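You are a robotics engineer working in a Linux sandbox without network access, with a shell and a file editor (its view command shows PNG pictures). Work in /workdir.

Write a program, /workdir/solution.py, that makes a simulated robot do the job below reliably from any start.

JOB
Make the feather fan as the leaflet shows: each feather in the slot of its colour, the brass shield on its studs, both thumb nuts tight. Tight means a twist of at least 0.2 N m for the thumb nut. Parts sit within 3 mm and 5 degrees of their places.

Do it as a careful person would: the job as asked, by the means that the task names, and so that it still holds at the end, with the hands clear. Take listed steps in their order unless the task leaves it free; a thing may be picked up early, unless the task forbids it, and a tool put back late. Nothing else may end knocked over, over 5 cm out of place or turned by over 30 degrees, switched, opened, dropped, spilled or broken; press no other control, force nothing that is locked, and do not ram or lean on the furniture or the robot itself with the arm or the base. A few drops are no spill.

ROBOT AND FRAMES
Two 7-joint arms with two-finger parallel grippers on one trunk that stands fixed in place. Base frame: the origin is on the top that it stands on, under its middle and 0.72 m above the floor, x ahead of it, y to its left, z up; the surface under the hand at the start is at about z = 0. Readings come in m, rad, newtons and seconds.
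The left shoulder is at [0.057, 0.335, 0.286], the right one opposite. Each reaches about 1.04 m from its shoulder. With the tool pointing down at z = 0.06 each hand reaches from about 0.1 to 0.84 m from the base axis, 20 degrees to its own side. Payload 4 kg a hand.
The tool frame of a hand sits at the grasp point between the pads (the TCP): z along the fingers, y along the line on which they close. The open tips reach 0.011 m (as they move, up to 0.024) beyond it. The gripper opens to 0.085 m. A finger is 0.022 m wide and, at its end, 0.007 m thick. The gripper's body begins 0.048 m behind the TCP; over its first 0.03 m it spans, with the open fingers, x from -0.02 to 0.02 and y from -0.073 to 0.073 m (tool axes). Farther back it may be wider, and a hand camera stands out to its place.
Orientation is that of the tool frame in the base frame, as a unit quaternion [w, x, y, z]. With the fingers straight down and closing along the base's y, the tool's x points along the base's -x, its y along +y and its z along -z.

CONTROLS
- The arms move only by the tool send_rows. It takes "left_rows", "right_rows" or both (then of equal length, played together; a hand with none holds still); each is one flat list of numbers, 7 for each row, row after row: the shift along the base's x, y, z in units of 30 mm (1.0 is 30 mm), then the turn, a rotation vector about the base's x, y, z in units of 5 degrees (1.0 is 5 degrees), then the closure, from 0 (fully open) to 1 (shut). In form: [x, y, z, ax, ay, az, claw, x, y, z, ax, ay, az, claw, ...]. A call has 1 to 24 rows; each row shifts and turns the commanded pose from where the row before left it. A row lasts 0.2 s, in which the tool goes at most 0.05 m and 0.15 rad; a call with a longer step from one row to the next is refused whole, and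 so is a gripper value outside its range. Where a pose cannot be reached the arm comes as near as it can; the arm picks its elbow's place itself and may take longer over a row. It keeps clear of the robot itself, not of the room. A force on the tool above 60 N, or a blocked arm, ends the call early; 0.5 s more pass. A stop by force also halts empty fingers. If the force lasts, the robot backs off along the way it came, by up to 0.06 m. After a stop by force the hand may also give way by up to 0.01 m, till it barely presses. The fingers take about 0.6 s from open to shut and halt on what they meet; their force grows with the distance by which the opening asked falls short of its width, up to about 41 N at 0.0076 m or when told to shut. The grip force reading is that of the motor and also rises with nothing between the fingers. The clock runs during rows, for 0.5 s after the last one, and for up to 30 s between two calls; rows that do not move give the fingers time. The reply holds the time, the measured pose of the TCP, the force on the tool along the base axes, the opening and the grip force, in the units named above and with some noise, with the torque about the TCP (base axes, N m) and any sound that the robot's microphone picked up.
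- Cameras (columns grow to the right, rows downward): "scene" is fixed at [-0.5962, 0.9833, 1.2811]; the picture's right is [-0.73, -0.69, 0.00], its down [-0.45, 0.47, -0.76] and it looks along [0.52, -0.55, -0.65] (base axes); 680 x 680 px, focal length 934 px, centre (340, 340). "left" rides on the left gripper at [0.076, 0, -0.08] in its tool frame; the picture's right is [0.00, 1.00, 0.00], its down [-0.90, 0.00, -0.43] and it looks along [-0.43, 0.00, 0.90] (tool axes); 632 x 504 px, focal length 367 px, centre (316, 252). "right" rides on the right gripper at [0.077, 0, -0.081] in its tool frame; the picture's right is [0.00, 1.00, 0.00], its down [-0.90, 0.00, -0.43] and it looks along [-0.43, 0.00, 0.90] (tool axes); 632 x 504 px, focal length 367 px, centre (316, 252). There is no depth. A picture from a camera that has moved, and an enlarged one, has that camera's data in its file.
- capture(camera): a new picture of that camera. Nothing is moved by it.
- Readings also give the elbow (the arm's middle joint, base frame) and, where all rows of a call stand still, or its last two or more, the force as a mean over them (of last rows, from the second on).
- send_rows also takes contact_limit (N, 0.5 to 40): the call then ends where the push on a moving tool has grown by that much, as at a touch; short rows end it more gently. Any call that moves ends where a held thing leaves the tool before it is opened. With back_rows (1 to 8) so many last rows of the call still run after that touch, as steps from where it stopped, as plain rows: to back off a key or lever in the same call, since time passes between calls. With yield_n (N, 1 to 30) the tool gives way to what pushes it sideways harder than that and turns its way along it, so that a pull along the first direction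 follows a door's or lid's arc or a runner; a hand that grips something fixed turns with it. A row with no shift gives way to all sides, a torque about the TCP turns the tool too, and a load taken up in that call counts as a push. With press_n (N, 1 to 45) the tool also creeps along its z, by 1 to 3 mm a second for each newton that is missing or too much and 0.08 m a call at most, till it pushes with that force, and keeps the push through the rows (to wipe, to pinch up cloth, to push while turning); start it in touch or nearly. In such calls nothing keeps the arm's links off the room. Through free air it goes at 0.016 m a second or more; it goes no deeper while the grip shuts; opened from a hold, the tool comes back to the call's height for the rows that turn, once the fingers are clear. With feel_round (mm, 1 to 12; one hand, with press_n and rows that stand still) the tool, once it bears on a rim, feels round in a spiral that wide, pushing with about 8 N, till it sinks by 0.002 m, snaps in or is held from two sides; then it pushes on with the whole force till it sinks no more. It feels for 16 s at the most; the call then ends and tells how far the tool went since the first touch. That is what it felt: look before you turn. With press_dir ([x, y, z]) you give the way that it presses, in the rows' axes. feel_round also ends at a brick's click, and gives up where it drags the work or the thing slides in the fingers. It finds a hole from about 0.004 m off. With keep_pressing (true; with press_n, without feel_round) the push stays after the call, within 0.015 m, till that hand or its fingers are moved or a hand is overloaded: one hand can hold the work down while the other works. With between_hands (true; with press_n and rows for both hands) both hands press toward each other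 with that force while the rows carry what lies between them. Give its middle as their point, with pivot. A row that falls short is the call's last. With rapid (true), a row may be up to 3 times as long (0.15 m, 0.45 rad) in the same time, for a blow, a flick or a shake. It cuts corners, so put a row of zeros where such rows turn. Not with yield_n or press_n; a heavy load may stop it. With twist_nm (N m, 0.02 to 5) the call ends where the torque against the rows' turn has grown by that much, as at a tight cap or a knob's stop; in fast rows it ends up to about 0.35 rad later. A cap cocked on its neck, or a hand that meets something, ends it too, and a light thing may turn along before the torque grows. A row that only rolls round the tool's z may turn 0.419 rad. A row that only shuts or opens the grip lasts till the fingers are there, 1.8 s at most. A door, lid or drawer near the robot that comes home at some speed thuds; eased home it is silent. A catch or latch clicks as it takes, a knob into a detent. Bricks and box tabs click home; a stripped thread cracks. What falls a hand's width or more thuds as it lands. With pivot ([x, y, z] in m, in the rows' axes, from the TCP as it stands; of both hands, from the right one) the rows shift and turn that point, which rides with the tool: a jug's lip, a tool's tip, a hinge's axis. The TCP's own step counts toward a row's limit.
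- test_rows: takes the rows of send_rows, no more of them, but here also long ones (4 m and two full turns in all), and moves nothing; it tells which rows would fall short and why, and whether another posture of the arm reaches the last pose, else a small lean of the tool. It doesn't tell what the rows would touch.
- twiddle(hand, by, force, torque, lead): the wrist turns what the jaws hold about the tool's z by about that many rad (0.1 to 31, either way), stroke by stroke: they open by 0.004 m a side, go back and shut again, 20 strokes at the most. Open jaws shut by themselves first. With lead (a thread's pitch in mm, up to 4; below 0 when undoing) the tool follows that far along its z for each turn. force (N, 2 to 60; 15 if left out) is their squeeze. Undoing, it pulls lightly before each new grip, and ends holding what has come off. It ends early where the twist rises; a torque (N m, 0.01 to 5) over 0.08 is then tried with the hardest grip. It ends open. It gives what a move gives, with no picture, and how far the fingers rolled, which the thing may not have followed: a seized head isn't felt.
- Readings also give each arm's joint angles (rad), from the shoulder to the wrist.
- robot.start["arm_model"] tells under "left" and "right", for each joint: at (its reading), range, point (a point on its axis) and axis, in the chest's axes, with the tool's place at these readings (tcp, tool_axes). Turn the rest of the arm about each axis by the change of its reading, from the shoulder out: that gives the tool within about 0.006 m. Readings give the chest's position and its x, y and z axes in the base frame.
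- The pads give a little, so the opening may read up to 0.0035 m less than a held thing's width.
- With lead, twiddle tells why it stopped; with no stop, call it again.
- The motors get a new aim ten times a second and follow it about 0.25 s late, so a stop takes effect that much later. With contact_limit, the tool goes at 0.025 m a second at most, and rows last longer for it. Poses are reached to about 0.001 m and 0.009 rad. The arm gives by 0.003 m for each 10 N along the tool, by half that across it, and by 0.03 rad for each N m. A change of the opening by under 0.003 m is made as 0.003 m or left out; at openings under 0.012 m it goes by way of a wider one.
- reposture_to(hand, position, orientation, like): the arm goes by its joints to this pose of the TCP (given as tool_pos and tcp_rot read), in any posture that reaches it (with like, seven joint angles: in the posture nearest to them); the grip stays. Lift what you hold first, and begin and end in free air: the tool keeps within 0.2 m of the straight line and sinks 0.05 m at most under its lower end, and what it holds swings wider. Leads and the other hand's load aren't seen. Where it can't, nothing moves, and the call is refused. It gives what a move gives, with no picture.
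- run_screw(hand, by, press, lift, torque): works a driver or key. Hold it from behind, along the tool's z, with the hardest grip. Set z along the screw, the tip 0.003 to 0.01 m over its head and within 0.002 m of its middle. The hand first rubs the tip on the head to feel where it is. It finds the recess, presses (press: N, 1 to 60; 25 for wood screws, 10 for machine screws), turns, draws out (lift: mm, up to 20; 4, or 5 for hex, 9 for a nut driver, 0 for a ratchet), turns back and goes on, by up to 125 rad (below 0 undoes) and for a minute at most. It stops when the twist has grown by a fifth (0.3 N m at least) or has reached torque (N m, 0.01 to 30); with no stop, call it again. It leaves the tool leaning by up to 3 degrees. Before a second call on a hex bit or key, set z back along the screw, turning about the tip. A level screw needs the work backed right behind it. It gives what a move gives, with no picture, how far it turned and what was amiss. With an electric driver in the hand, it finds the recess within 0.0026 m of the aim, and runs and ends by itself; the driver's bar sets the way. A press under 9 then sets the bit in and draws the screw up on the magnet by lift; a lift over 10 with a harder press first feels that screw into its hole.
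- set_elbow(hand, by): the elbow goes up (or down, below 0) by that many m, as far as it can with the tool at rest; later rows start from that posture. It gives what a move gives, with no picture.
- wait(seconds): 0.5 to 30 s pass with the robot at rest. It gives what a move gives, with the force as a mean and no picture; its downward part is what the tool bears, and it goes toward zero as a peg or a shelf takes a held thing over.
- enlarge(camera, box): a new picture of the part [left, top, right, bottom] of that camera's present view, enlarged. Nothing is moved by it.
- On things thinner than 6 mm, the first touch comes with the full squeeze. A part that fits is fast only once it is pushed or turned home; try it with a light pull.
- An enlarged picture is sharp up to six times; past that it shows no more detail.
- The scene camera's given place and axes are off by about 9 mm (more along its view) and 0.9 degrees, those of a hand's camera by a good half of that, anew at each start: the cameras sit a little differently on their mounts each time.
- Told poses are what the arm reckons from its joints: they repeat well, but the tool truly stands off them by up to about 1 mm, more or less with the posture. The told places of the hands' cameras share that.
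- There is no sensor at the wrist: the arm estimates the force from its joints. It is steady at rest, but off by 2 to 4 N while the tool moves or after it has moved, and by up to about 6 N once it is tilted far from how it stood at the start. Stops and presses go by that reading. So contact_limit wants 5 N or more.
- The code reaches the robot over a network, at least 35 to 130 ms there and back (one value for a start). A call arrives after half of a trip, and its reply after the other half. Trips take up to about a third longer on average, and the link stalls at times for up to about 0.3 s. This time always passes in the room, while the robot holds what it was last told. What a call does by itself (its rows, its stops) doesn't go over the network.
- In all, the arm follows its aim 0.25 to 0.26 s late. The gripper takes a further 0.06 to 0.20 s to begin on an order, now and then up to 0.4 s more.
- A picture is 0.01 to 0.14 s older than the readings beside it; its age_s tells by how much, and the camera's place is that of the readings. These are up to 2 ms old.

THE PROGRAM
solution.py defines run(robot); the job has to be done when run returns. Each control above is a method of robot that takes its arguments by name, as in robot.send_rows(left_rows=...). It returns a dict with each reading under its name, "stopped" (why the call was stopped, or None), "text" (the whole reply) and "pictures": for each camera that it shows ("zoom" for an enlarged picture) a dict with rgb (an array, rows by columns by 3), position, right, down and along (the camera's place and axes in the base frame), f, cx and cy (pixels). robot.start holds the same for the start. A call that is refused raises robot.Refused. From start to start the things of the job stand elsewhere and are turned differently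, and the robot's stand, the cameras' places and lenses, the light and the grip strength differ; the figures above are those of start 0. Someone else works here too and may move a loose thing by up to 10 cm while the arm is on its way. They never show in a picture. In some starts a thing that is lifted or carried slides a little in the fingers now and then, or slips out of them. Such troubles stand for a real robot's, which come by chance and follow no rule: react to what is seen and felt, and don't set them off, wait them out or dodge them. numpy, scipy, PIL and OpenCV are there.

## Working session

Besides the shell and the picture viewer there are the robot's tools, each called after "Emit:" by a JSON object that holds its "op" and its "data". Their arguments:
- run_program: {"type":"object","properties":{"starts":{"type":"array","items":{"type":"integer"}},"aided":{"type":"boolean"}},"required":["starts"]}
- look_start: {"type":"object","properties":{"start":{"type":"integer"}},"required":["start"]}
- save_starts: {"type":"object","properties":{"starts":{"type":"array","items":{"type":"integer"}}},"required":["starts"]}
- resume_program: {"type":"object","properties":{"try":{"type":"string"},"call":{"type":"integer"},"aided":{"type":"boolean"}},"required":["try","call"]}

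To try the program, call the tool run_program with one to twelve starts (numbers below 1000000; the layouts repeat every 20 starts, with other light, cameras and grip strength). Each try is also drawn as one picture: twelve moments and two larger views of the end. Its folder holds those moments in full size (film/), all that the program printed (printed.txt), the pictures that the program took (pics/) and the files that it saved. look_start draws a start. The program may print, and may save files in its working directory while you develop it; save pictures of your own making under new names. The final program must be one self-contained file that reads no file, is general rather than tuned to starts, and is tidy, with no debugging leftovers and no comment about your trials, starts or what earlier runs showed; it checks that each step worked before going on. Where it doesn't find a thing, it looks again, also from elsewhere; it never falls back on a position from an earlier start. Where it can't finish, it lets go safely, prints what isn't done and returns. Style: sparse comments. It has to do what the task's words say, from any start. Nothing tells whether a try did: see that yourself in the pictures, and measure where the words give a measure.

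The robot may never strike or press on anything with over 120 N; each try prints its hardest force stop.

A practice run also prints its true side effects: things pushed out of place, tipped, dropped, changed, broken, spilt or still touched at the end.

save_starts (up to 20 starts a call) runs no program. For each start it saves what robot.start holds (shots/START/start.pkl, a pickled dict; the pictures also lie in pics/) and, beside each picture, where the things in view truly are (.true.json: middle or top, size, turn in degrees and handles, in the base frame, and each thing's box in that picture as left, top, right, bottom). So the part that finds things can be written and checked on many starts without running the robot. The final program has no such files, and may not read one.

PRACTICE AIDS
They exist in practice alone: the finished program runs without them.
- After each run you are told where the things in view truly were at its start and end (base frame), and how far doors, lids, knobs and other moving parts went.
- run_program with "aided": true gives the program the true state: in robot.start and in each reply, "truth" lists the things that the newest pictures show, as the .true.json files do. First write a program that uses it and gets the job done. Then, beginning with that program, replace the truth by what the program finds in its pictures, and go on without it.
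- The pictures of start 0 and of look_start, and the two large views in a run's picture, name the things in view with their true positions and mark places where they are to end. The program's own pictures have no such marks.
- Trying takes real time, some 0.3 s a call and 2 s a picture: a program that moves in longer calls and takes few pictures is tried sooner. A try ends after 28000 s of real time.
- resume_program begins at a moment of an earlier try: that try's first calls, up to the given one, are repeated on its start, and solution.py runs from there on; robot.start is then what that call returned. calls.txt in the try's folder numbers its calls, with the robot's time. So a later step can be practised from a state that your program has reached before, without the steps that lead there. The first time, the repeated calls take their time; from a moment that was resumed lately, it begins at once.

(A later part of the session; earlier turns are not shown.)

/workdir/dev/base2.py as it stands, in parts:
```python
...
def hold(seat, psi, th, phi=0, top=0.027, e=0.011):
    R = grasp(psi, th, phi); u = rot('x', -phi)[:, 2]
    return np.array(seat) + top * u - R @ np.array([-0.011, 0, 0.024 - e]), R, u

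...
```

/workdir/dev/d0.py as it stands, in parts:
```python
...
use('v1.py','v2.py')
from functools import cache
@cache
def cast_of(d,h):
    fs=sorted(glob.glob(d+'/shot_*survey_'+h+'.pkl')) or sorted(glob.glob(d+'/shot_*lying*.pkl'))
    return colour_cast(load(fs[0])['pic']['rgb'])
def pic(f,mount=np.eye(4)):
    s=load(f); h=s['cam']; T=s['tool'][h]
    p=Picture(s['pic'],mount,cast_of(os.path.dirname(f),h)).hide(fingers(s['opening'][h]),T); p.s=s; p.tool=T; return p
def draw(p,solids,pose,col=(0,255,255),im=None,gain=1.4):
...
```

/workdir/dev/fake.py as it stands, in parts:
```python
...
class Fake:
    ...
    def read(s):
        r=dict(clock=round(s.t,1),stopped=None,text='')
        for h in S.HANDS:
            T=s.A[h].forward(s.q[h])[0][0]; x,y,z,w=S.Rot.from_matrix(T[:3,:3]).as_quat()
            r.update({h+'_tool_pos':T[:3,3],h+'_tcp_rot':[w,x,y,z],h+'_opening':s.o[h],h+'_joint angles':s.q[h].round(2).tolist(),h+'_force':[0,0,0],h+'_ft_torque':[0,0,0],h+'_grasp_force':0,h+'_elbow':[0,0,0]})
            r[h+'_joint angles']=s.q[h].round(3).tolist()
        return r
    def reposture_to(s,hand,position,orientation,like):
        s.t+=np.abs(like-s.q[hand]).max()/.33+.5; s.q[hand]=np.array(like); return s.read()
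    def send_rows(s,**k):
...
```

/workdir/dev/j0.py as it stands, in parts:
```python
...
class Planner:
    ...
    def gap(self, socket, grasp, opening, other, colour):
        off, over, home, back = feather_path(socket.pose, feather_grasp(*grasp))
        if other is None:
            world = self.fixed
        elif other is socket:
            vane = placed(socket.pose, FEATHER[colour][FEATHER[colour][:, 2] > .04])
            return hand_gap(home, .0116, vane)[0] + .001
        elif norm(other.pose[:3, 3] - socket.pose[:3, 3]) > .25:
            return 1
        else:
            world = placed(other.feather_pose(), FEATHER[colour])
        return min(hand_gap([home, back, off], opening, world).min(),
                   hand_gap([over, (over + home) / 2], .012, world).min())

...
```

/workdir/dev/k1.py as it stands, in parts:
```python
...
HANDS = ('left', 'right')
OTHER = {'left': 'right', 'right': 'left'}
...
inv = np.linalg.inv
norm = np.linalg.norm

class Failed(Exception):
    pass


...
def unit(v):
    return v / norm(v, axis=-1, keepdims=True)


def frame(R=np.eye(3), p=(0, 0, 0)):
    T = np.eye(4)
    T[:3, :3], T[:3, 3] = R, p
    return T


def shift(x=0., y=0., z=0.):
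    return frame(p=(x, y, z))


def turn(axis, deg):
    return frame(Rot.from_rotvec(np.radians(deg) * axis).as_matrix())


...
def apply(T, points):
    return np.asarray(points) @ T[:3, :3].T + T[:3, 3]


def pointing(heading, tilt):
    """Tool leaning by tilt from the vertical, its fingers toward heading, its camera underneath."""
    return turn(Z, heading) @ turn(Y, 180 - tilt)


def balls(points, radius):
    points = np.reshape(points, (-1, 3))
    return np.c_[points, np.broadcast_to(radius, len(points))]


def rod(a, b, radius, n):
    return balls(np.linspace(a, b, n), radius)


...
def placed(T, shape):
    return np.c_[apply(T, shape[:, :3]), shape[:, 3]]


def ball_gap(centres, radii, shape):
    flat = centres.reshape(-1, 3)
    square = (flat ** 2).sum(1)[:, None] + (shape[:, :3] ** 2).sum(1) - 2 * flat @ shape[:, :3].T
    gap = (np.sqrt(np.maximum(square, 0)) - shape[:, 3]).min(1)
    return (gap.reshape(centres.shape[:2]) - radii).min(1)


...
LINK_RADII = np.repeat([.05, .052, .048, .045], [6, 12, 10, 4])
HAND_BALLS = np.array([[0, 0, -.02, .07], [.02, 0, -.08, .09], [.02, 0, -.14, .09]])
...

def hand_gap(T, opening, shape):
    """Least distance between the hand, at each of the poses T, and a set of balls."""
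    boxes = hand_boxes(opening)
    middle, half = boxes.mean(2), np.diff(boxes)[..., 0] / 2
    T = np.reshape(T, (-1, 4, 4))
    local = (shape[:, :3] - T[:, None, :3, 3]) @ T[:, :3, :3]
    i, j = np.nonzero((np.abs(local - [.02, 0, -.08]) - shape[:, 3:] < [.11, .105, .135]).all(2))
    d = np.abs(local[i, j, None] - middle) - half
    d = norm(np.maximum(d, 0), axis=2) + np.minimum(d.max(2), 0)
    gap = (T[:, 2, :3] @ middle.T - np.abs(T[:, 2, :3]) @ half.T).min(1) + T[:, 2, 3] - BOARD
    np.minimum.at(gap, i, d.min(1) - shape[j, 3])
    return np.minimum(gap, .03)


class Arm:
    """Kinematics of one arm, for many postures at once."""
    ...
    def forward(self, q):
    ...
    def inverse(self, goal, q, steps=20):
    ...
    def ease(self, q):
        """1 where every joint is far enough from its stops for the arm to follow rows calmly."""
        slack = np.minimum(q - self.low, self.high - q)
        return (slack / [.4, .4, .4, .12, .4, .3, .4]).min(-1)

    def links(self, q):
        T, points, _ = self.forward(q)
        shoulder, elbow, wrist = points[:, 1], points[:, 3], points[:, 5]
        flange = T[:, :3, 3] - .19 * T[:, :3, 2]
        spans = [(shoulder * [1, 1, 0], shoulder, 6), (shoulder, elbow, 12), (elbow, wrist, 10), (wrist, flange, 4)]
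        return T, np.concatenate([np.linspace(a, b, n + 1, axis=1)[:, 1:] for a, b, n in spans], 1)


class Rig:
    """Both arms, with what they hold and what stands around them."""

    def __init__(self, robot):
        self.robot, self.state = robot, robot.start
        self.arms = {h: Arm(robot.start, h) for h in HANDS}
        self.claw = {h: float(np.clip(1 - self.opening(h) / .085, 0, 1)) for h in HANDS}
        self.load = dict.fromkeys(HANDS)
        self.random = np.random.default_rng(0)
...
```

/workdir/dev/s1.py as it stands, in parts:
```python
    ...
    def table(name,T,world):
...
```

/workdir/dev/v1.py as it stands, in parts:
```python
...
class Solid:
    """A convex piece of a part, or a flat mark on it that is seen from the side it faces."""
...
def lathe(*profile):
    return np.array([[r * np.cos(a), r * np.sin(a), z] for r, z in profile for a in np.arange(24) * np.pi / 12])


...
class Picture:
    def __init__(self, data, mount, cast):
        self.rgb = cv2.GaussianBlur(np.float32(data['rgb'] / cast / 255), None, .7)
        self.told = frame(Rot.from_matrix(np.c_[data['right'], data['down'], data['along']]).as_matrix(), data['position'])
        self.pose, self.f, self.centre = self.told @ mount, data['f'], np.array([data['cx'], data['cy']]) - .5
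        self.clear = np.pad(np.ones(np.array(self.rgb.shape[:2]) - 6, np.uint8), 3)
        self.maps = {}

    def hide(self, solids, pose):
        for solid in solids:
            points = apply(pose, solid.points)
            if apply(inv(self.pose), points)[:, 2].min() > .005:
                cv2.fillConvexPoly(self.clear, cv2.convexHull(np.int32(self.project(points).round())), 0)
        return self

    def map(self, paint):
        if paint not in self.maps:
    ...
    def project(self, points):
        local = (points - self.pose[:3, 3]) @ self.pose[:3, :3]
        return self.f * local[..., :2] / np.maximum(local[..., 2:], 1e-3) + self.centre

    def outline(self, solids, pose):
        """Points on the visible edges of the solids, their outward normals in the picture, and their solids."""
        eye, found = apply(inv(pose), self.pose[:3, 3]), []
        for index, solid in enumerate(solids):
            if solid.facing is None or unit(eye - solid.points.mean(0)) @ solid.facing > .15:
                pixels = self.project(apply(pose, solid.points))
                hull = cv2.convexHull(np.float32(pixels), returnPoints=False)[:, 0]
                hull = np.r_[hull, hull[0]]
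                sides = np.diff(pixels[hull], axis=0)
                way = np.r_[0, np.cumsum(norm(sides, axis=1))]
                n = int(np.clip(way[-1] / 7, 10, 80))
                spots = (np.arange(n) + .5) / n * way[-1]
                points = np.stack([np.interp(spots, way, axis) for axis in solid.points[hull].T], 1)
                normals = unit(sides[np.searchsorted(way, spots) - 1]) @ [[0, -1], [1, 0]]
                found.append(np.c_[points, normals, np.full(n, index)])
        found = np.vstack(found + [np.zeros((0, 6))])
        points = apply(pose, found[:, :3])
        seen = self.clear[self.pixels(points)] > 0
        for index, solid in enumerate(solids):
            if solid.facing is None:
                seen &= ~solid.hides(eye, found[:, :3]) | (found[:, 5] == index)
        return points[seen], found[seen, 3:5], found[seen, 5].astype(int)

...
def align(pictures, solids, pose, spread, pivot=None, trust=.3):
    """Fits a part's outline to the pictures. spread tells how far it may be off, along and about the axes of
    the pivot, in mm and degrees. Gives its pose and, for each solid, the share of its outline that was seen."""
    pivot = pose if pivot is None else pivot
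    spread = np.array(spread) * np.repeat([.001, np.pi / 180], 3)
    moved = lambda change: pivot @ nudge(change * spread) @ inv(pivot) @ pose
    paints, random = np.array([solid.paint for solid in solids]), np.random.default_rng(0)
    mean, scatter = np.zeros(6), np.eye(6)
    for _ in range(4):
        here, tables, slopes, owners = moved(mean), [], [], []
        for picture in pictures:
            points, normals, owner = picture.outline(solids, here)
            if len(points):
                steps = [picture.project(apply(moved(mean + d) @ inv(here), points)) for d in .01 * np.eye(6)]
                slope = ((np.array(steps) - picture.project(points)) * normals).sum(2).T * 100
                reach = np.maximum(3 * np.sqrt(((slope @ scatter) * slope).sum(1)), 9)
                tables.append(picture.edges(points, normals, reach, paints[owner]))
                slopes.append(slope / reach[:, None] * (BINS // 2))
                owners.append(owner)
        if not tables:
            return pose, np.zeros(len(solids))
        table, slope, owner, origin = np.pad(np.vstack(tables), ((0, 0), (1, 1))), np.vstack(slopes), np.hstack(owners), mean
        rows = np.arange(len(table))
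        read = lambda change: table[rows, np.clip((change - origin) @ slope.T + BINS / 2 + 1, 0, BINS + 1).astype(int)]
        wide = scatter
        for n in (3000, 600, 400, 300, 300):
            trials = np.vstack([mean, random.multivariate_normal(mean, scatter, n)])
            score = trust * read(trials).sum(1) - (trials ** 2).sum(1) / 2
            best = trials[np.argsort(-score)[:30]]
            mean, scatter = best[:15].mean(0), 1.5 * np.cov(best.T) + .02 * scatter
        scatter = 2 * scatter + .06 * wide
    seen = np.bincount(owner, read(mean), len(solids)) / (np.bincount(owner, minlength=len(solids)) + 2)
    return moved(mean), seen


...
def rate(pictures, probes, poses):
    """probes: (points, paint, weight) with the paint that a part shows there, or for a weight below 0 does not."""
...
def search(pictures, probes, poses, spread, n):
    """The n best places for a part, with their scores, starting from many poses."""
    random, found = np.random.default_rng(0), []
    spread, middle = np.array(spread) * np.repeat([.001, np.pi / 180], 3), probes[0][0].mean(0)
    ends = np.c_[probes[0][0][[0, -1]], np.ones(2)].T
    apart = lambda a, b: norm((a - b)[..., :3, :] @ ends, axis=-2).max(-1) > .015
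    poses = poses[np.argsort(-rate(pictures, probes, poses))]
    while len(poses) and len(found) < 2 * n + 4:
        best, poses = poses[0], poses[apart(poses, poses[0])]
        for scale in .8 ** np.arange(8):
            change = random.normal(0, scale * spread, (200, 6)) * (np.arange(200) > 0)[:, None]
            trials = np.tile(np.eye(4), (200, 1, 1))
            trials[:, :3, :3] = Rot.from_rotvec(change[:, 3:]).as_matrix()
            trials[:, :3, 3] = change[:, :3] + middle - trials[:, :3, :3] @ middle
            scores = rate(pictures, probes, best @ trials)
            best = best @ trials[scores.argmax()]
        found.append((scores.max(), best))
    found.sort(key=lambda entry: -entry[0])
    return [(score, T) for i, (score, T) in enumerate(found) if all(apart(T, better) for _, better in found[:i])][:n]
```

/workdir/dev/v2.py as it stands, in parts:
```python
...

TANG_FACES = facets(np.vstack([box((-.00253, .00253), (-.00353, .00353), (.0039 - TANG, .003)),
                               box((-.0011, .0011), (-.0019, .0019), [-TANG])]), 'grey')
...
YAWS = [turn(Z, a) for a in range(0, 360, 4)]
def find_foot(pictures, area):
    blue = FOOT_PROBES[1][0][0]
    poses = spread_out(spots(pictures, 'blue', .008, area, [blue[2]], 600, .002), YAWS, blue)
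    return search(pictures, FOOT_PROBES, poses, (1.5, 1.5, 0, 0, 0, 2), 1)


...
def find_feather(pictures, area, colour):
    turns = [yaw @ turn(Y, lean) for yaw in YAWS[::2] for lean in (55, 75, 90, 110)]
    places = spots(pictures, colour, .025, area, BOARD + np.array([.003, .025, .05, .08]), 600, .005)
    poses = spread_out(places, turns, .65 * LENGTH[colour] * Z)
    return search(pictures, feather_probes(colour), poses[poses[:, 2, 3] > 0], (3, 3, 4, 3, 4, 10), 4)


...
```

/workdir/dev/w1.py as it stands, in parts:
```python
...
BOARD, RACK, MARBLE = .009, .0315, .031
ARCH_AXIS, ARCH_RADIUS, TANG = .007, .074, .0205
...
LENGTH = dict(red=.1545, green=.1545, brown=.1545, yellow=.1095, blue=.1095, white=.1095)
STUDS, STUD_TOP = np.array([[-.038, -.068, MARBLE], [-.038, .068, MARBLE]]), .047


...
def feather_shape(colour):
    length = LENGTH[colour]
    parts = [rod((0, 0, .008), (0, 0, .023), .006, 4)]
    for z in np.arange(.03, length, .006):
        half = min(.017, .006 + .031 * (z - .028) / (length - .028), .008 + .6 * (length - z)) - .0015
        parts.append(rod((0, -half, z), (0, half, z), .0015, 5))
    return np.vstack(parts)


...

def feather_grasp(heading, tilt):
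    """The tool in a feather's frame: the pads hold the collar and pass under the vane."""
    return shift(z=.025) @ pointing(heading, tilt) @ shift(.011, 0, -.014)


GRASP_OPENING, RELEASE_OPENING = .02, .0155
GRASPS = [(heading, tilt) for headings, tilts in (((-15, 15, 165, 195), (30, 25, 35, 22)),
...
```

```bash
cd /workdir/dev; mkdir -p old; cp k1.py w1.py v1.py v2.py j0.py old/; df -h /workdir | tail -1; du -sh ../runs; python - <<'E'
s=open('k1.py').read()
s=s.replace('''from functools import cache
from heapq import heappop, heappush
from itertools import count, product
''','''"""Builds the feather fan: the long row, the short row, the shield, the two thumb nuts."""
from collections import Counter
from functools import cache
from heapq import heappop, heappush
from itertools import count, islice, product
''')
s=s.replace('''class Failed(Exception):
    pass
''','''class Mishap(Exception):
    """A step did not work."""
''')
s=s.replace("def hand_gap(T, opening, shape):","def hand_gap(T, opening, shape, floor):").replace("T[:, 2, 3] - BOARD\n","T[:, 2, 3] - floor\n")
a=s.index('class Rig:')
s=s[:a]+'''class Load:
    """What a hand holds: its shape, its pose in the tool frame, and how it may be laid on the table."""

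    def __init__(self, shape, pose, width, rest):
        self.shape, self.pose, self.width, self.rest = shape, pose, width, rest


class Rig:
    """Both arms, with what they hold."""

    def __init__(self, robot):
        self.robot, self.state = robot, robot.start
        self.arms = {h: Arm(robot.start, h) for h in HANDS}
        self.asked = {h: self.opening(h) for h in HANDS}
        self.load = dict.fromkeys(HANDS)
        self.random = np.random.default_rng(0)

    def joints(self, hand):
        return np.array(self.state[hand + '_joint angles'])

    def pose(self, hand):
        w, x, y, z = self.state[hand + '_tcp_rot']
        return frame(Rot.from_quat([x, y, z, w]).as_matrix(), self.state[hand + '_tool_pos'])

    def opening(self, hand):
        return self.state[hand + '_opening']

    def body(self, hand, q):
        T, links = self.arms[hand].links(q)
        return np.vstack([balls(links[0], LINK_RADII), [[*links[0, 5], .065]], placed(T[0], HAND_BALLS)])

    def link_gap(self, links, world):
        links, radii = links[:, 8:], LINK_RADII[8:]
        room = np.minimum(links - [-.35, -.9, 0], [.9, .9, 1.4] - links).min(2) - radii
        return np.minimum(ball_gap(links, radii, world), room.min(1)) - .01

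    def postures(self, hand, path, world):
        """Postures at the first pose of a path, and for each a grade: 1 if it follows the path with ease."""
        arm = self.arms[hand]
        spans = [norm(apply(T, [0, 0, -.31]) - arm.point[1]) for T in path]
        if min(spans) < .245 or max(spans) > .73:
            return np.zeros((0, 7)), np.zeros(0)
        q, good = arm.inverse(path[0], np.vstack([arm.seeds, self.joints(hand)]))
        q = (q + np.pi) % (2 * np.pi) - np.pi
        q = first = q[good & (arm.ease(q) > .1)]
        grade = np.ones(len(q))
        for T in path if len(q) else ():
            q, good = arm.inverse(T, q, 8)
            gap = self.link_gap(arm.links(q)[1], world)
            grade = np.min([grade, good, arm.ease(q), arm.agility(q), gap / .015], 0)
        return first[grade > 0], grade[grade > 0]

    def route(self, hand, goal, world):
        """Postures that lead to the goal on straight lines of the joints."""
        arm, start, load = self.arms[hand], self.joints(hand), self.load[hand]
        near = np.vstack([world, self.body(hand, start)[:6]])

        def gaps(q):
            T, links = arm.links(q)
            gap = np.minimum(hand_gap(T, self.opening(hand), near, BOARD), self.link_gap(links, world))
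            if load:
                held = apply(load.pose, load.shape[:, :3]) @ T[:, :3, :3].transpose(0, 2, 1) + T[:, None, :3, 3]
                gap = np.min([gap, ball_gap(held, load.shape[:, 3], near), held[..., 2].min(1) - BOARD], 0)
            return gap, T[:, :3, 3]

        end_gaps, ends = gaps([start, goal])

        def free(q):
            gap, p = gaps(q)
            need = (end_gaps - .003 + .1 * norm(p[:, None] - ends, axis=2)).min(1)
            return gap > np.minimum(need, .022), p

        def passable(a, b):
            for n in (7, int(np.abs(b - a) @ [.7, .7, .5, .5, .35, .35, .1] / .02) + 3):
                ok, p = free(np.linspace(a, b, n))
                line = np.linspace(p[0], p[-1], n)
                if not ok.all() or norm(p - line, axis=1).max() > .15 or p[:, 2].min() < line[:, 2].min() - .04:
                    return False
            return True

        if passable(start, goal):
            return [goal]
        raised = [arm.inverse(shift(z=z) @ arm.forward(q)[0][0], q)[0][0] for q in (start, goal) for z in (.05, .11, .19)]
        for spread in (.1, .25, .5, .9):
            a, b = np.array(raised)[self.random.integers(0, 3, (2, 120)) + [[0], [3]]]
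            via = np.vstack([raised, a + self.random.random((120, 1)) * (b - a) + self.random.normal(0, spread, a.shape)])
            nodes = np.vstack([start, goal, via[(arm.ease(via) > .1) & (arm.agility(via) > .4) & free(via)[0]]])
            p = arm.forward(nodes)[0][:, :3, 3]
            cost = np.abs(nodes[:, None] - nodes).max(2) + 4 * norm(p[:, None] - p, axis=2) + .3
            tested = set()
            for _ in range(150):
                before = shortest_path(cost, indices=0, return_predecessors=True)[1]
                if before[1] < 0:
                    break
                way = [1]
                while way[0]:
                    way.insert(0, before[way[0]])
                for edge in zip(way, way[1:]):
                    if edge not in tested and not passable(*nodes[list(edge)]):
                        cost[edge] = cost[edge[::-1]] = 0
                        break
                    tested.add(edge)
                else:
                    return nodes[way[1:]]
        return None

    def travel(self, hand, path, world, then=None):
        """Brings the tool to the first pose of a path, in a posture that suits it and the path that comes next."""
        arm, world = self.arms[hand], np.vstack([world, self.body(OTHER[hand], self.joints(OTHER[hand]))])
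        q, grade = self.postures(hand, path, world)
        if len(q):
            merit = 3 * grade + 2 * arm.forward(q)[1][:, 3, 2] - .1 * np.abs(q[:, [0, 2]]).sum(1)
            merit -= (.6 if self.load[hand] else .25) * np.abs(q - self.joints(hand)).max(1)
            later, grade = self.postures(hand, then, world) if then else ((), ())
            if len(later):
                merit += (3 * grade - .6 * np.abs(q[:, None] - later).max(2)).max(1)
            q = q[np.argsort(-merit)[:5]]
        for goal in q:
            route = self.route(hand, goal, world)
            if route is not None and all(self.reposture(hand, via) for via in route):
                return
        raise Mishap(f'the {hand} arm finds no way to {np.round(path[0][:3, 3], 2)}')

    def reposture(self, hand, q, splits=2):
        T = self.arms[hand].forward(q)[0][0]
        x, y, z, w = Rot.from_matrix(T[:3, :3]).as_quat().tolist()
        try:
            self.take_in(self.robot.reposture_to(hand=hand, position=T[:3, 3].tolist(), orientation=[w, x, y, z],
                                                 like=q.tolist()))
        except self.robot.Refused:
            return splits > 0 and all(self.reposture(hand, via, splits - 1) for via in ((self.joints(hand) + q) / 2, q))
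        return norm(self.pose(hand)[:3, 3] - T[:3, 3]) < .01

    def take_in(self, reply):
        self.state = reply
        for hand, load in self.load.items():
            if load and abs(self.opening(hand) - load.width) > .0018:
                load.width = self.opening(hand)
                raise Mishap(f'the part slipped in the {hand} hand')

    def send(self, hand, rows, **options):
        claw = np.clip(1 - self.asked[hand] / .085, 0, 1)
        for i in range(0, len(rows), 24):
            flat = [float(v) for row in rows[i:i + 24] for v in (*row, claw)]
            self.take_in(self.robot.send_rows(**{hand + '_rows': flat}, **options))
            if self.state['stopped']:
                return False
        return True

    def glide(self, hand, *poses, step=.015, opening=None, **options):
        """Sets the opening, then goes on straight lines through the poses; False if the move was stopped."""
        rows, here = [], self.pose(hand)
        if opening is not None:
            self.asked[hand], rows = opening, [np.zeros(6)]
        for T in poses:
            move, spin = T[:3, 3] - here[:3, 3], Rot.from_matrix(T[:3, :3] @ here[:3, :3].T).as_rotvec()
            n = int(max(norm(move) / step, norm(spin) / .145)) + 1
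            rows += [np.r_[move / .03, spin / np.radians(5)] / n] * n
            here = T
        return self.send(hand, rows, **options)

    def open(self, hand, opening):
        self.load[hand] = None
        if self.asked[hand] != opening:
            self.glide(hand, opening=opening)

    def seize(self, hand, pose, shape, width, rest):
        self.glide(hand, opening=0)
        if abs(self.opening(hand) - width) > .002:
            raise Mishap(f'the {hand} hand missed its grip')
        self.load[hand] = Load(shape, inv(self.pose(hand)) @ pose, self.opening(hand), rest)
        return self.load[hand]
'''
s=s.replace('''    def links(self, q):''','''    def agility(self, q):
        return np.linalg.svd(self.forward(q)[2], compute_uv=False)[:, -1] / .06

    def links(self, q):''')
open('k1.py','w').write(s)

s=open('w1.py').read()
s=s.replace("parts = [rod((0, 0, .008), (0, 0, .023), .006, 4)]","parts = [rod((0, 0, .008), (0, 0, .023), .006, 4), rod((0, 0, .003 - TANG), (0, 0, 0), .003, 4)]")
s=s.replace('''def feather_grasp(heading, tilt):
    """The tool in a feather's frame: the pads hold the collar and pass under the vane."""
    return shift(z=.025) @ pointing(heading, tilt) @ shift(.011, 0, -.014)
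''','''def feather_grasp(heading, tilt, reach=.011):
    """The tool in a feather's frame: the pads hold the collar and pass under the vane."""
    return shift(z=.025) @ pointing(heading, tilt) @ shift(.011, 0, reach - .025)


def shield_grasp(heading, tilt):
    return shift(z=.009) @ pointing(heading, tilt) @ shift(z=-.0235)


def nut_grasp(heading, depth):
    return shift(z=-depth) @ pointing(heading, 8) @ shift(z=-.023)
''')
s=s.replace("GRASP_OPENING, RELEASE_OPENING = .02, .0155","GRASP_OPENING, RELEASE_OPENING, BRASS_OPENING = .02, .0155, .04\nPADS = shift(-.008, 0, .019)")
s=s.replace("STUDS, STUD_TOP = np.array([[-.038, -.068, MARBLE], [-.038, .068, MARBLE]]), .047","STUDS, STUD_TOP = np.array([[-.038, -.068, MARBLE], [-.038, .068, MARBLE]]), .047\nSHIELD_SEAT, NUT_HEIGHT, NUT_SEAT, PITCH = shift(-.032, 0, MARBLE), .013, .0465, .001")
open('w1.py','w').write(s)

s=open('j0.py').read()
s=s.replace("hand_gap(home, .0116, vane)","hand_gap(home, .0116, vane, BOARD)").replace("opening, world).min()","opening, world, BOARD).min()").replace(".012, world).min()",".012, world, BOARD).min()").replace("Failed","Mishap").replace("mark","grade")
open('j0.py','w').write(s)

s=open('v1.py').read()
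s=s.replace("Gives its pose and, for each solid, the share of its outline that was seen.","Gives its pose and how well its outline was seen, from 0 to 1.")
s=s.replace("here, tables, slopes, owners = moved(mean), [], [], []","here, tables, slopes = moved(mean), [], []").replace("                owners.append(owner)\n","")
s=s.replace("return pose, np.zeros(len(solids))","return pose, 0.")
s=s.replace("table, slope, owner, origin = np.pad(np.vstack(tables), ((0, 0), (1, 1))), np.vstack(slopes), np.hstack(owners), mean","table, slope, origin = np.pad(np.vstack(tables), ((0, 0), (1, 1))), np.vstack(slopes), mean")
s=s.replace('''    seen = np.bincount(owner, read(mean), len(solids)) / (np.bincount(owner, minlength=len(solids)) + 2)
    return moved(mean), seen''','''    return moved(mean), read(mean).sum() / (len(rows) + 8)''')
s=s.replace('''    def __init__(self, data, mount, cast):
''','''    def __init__(self, data, hand, mount, cast):
        self.hand = hand
''')
s=s.replace("""                spots = (np.arange(n) + .5) / n * way[-1]
                points = np.stack([np.interp(spots, way, axis) for axis in solid.points[hull].T], 1)
                normals = unit(sides[np.searchsorted(way, spots) - 1])""","""                stops = (np.arange(n) + .5) / n * way[-1]
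                points = np.stack([np.interp(stops, way, axis) for axis in solid.points[hull].T], 1)
                normals = unit(sides[np.searchsorted(way, stops) - 1])""")
s=s.replace('''cv2.convexHull(np.int32(self.project(points).round())), 0)
        return self
''','''cv2.convexHull(np.int32(self.project(points).round())), 0)
        self.maps = {}
        return self
''')
s=s.replace('''    poses = poses[np.argsort(-rate(pictures, probes, poses))]
    while''','''    poses = poses[np.argsort(-rate(pictures, probes, poses))] if len(poses) else poses
    while''')
open('v1.py','w').write(s)
s=open('v2.py').read()
s=s.replace("turns = [yaw @ turn(Y, lean) for yaw in YAWS[::2] for lean in (55, 75, 90, 110)]","""turns = [yaw @ turn(Y, lean) @ turn(Z, roll) for yaw in YAWS[::2]
             for lean, roll in ((55, 0), (75, 0), (90, 0), (110, 0), (75, 90), (95, 90))]""")
s=s.replace("(1.5, 1.5, 0, 0, 0, 2), 1)","(1.5, 1.5, 1.5, 0, 0, 2), 1)")
s=s.replace("TANG_FACES = facets","STUD_LOOK = [Solid(lathe((.003, 0), (.003, .015), (.0023, .016)) + stud, 'brass') for stud in STUDS]\n\nTANG_FACES = facets")
open('v2.py','w').write(s)
s=open('d0.py').read()
s=s.replace("Picture(s['pic'],mount,","Picture(s['pic'],h,mount,")
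open('d0.py','w').write(s)
E
grep -n "def fingers" -A3 v2.py; python - <<'E'
import pickle; s=pickle.load(open('/workdir/shots/0/start.pkl','rb')); print([k for k in s]); print(s['arm_model']['left']['range']); print({k:(v if k!='rgb' else v.shape) for k,v in s['pictures']['left'].items()})
E
```

```text
/dev/vda        252G  3.5G   78G   5% /
2.0G	../runs
5:def fingers(opening):
6-    return [Solid(box(*b)) for b in hand_boxes(opening)[:10] + [-.0007, .0007]]
7-
8-
['stopped', 'text', 'clock', 'left_tool_pos', 'left_tcp_rot', 'left_force', 'left_ft_torque', 'left_opening', 'left_grasp_force', 'left_joint angles', 'left_elbow', 'right_tool_pos', 'right_tcp_rot', 'right_force', 'right_ft_torque', 'right_opening', 'right_grasp_force', 'right_joint angles', 'right_elbow', 'chest position', 'chest axes', 'pictures', 'arm_model']
[[-3.05433, 3.05433], [-2.19911, 2.19911], [-3.05433, 3.05433], [0.03491, 2.53073], [-3.05433, 3.05433], [-2.04204, 2.04204], [-3.05433, 3.05433]]
{'position': array([0.3998, 0.2626, 0.4105]), 'right': array([-2.0e-04,  1.0e+00, -1.1e-03]), 'down': array([9.023e-01, 6.000e-04, 4.311e-01]), 'along': array([ 4.311e-01, -9.000e-04, -9.023e-01]), 'f': 367.1, 'cx': 316.0, 'cy': 252.0, 'age_s': 0.017, 'rgb': (504, 632, 3)}
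```

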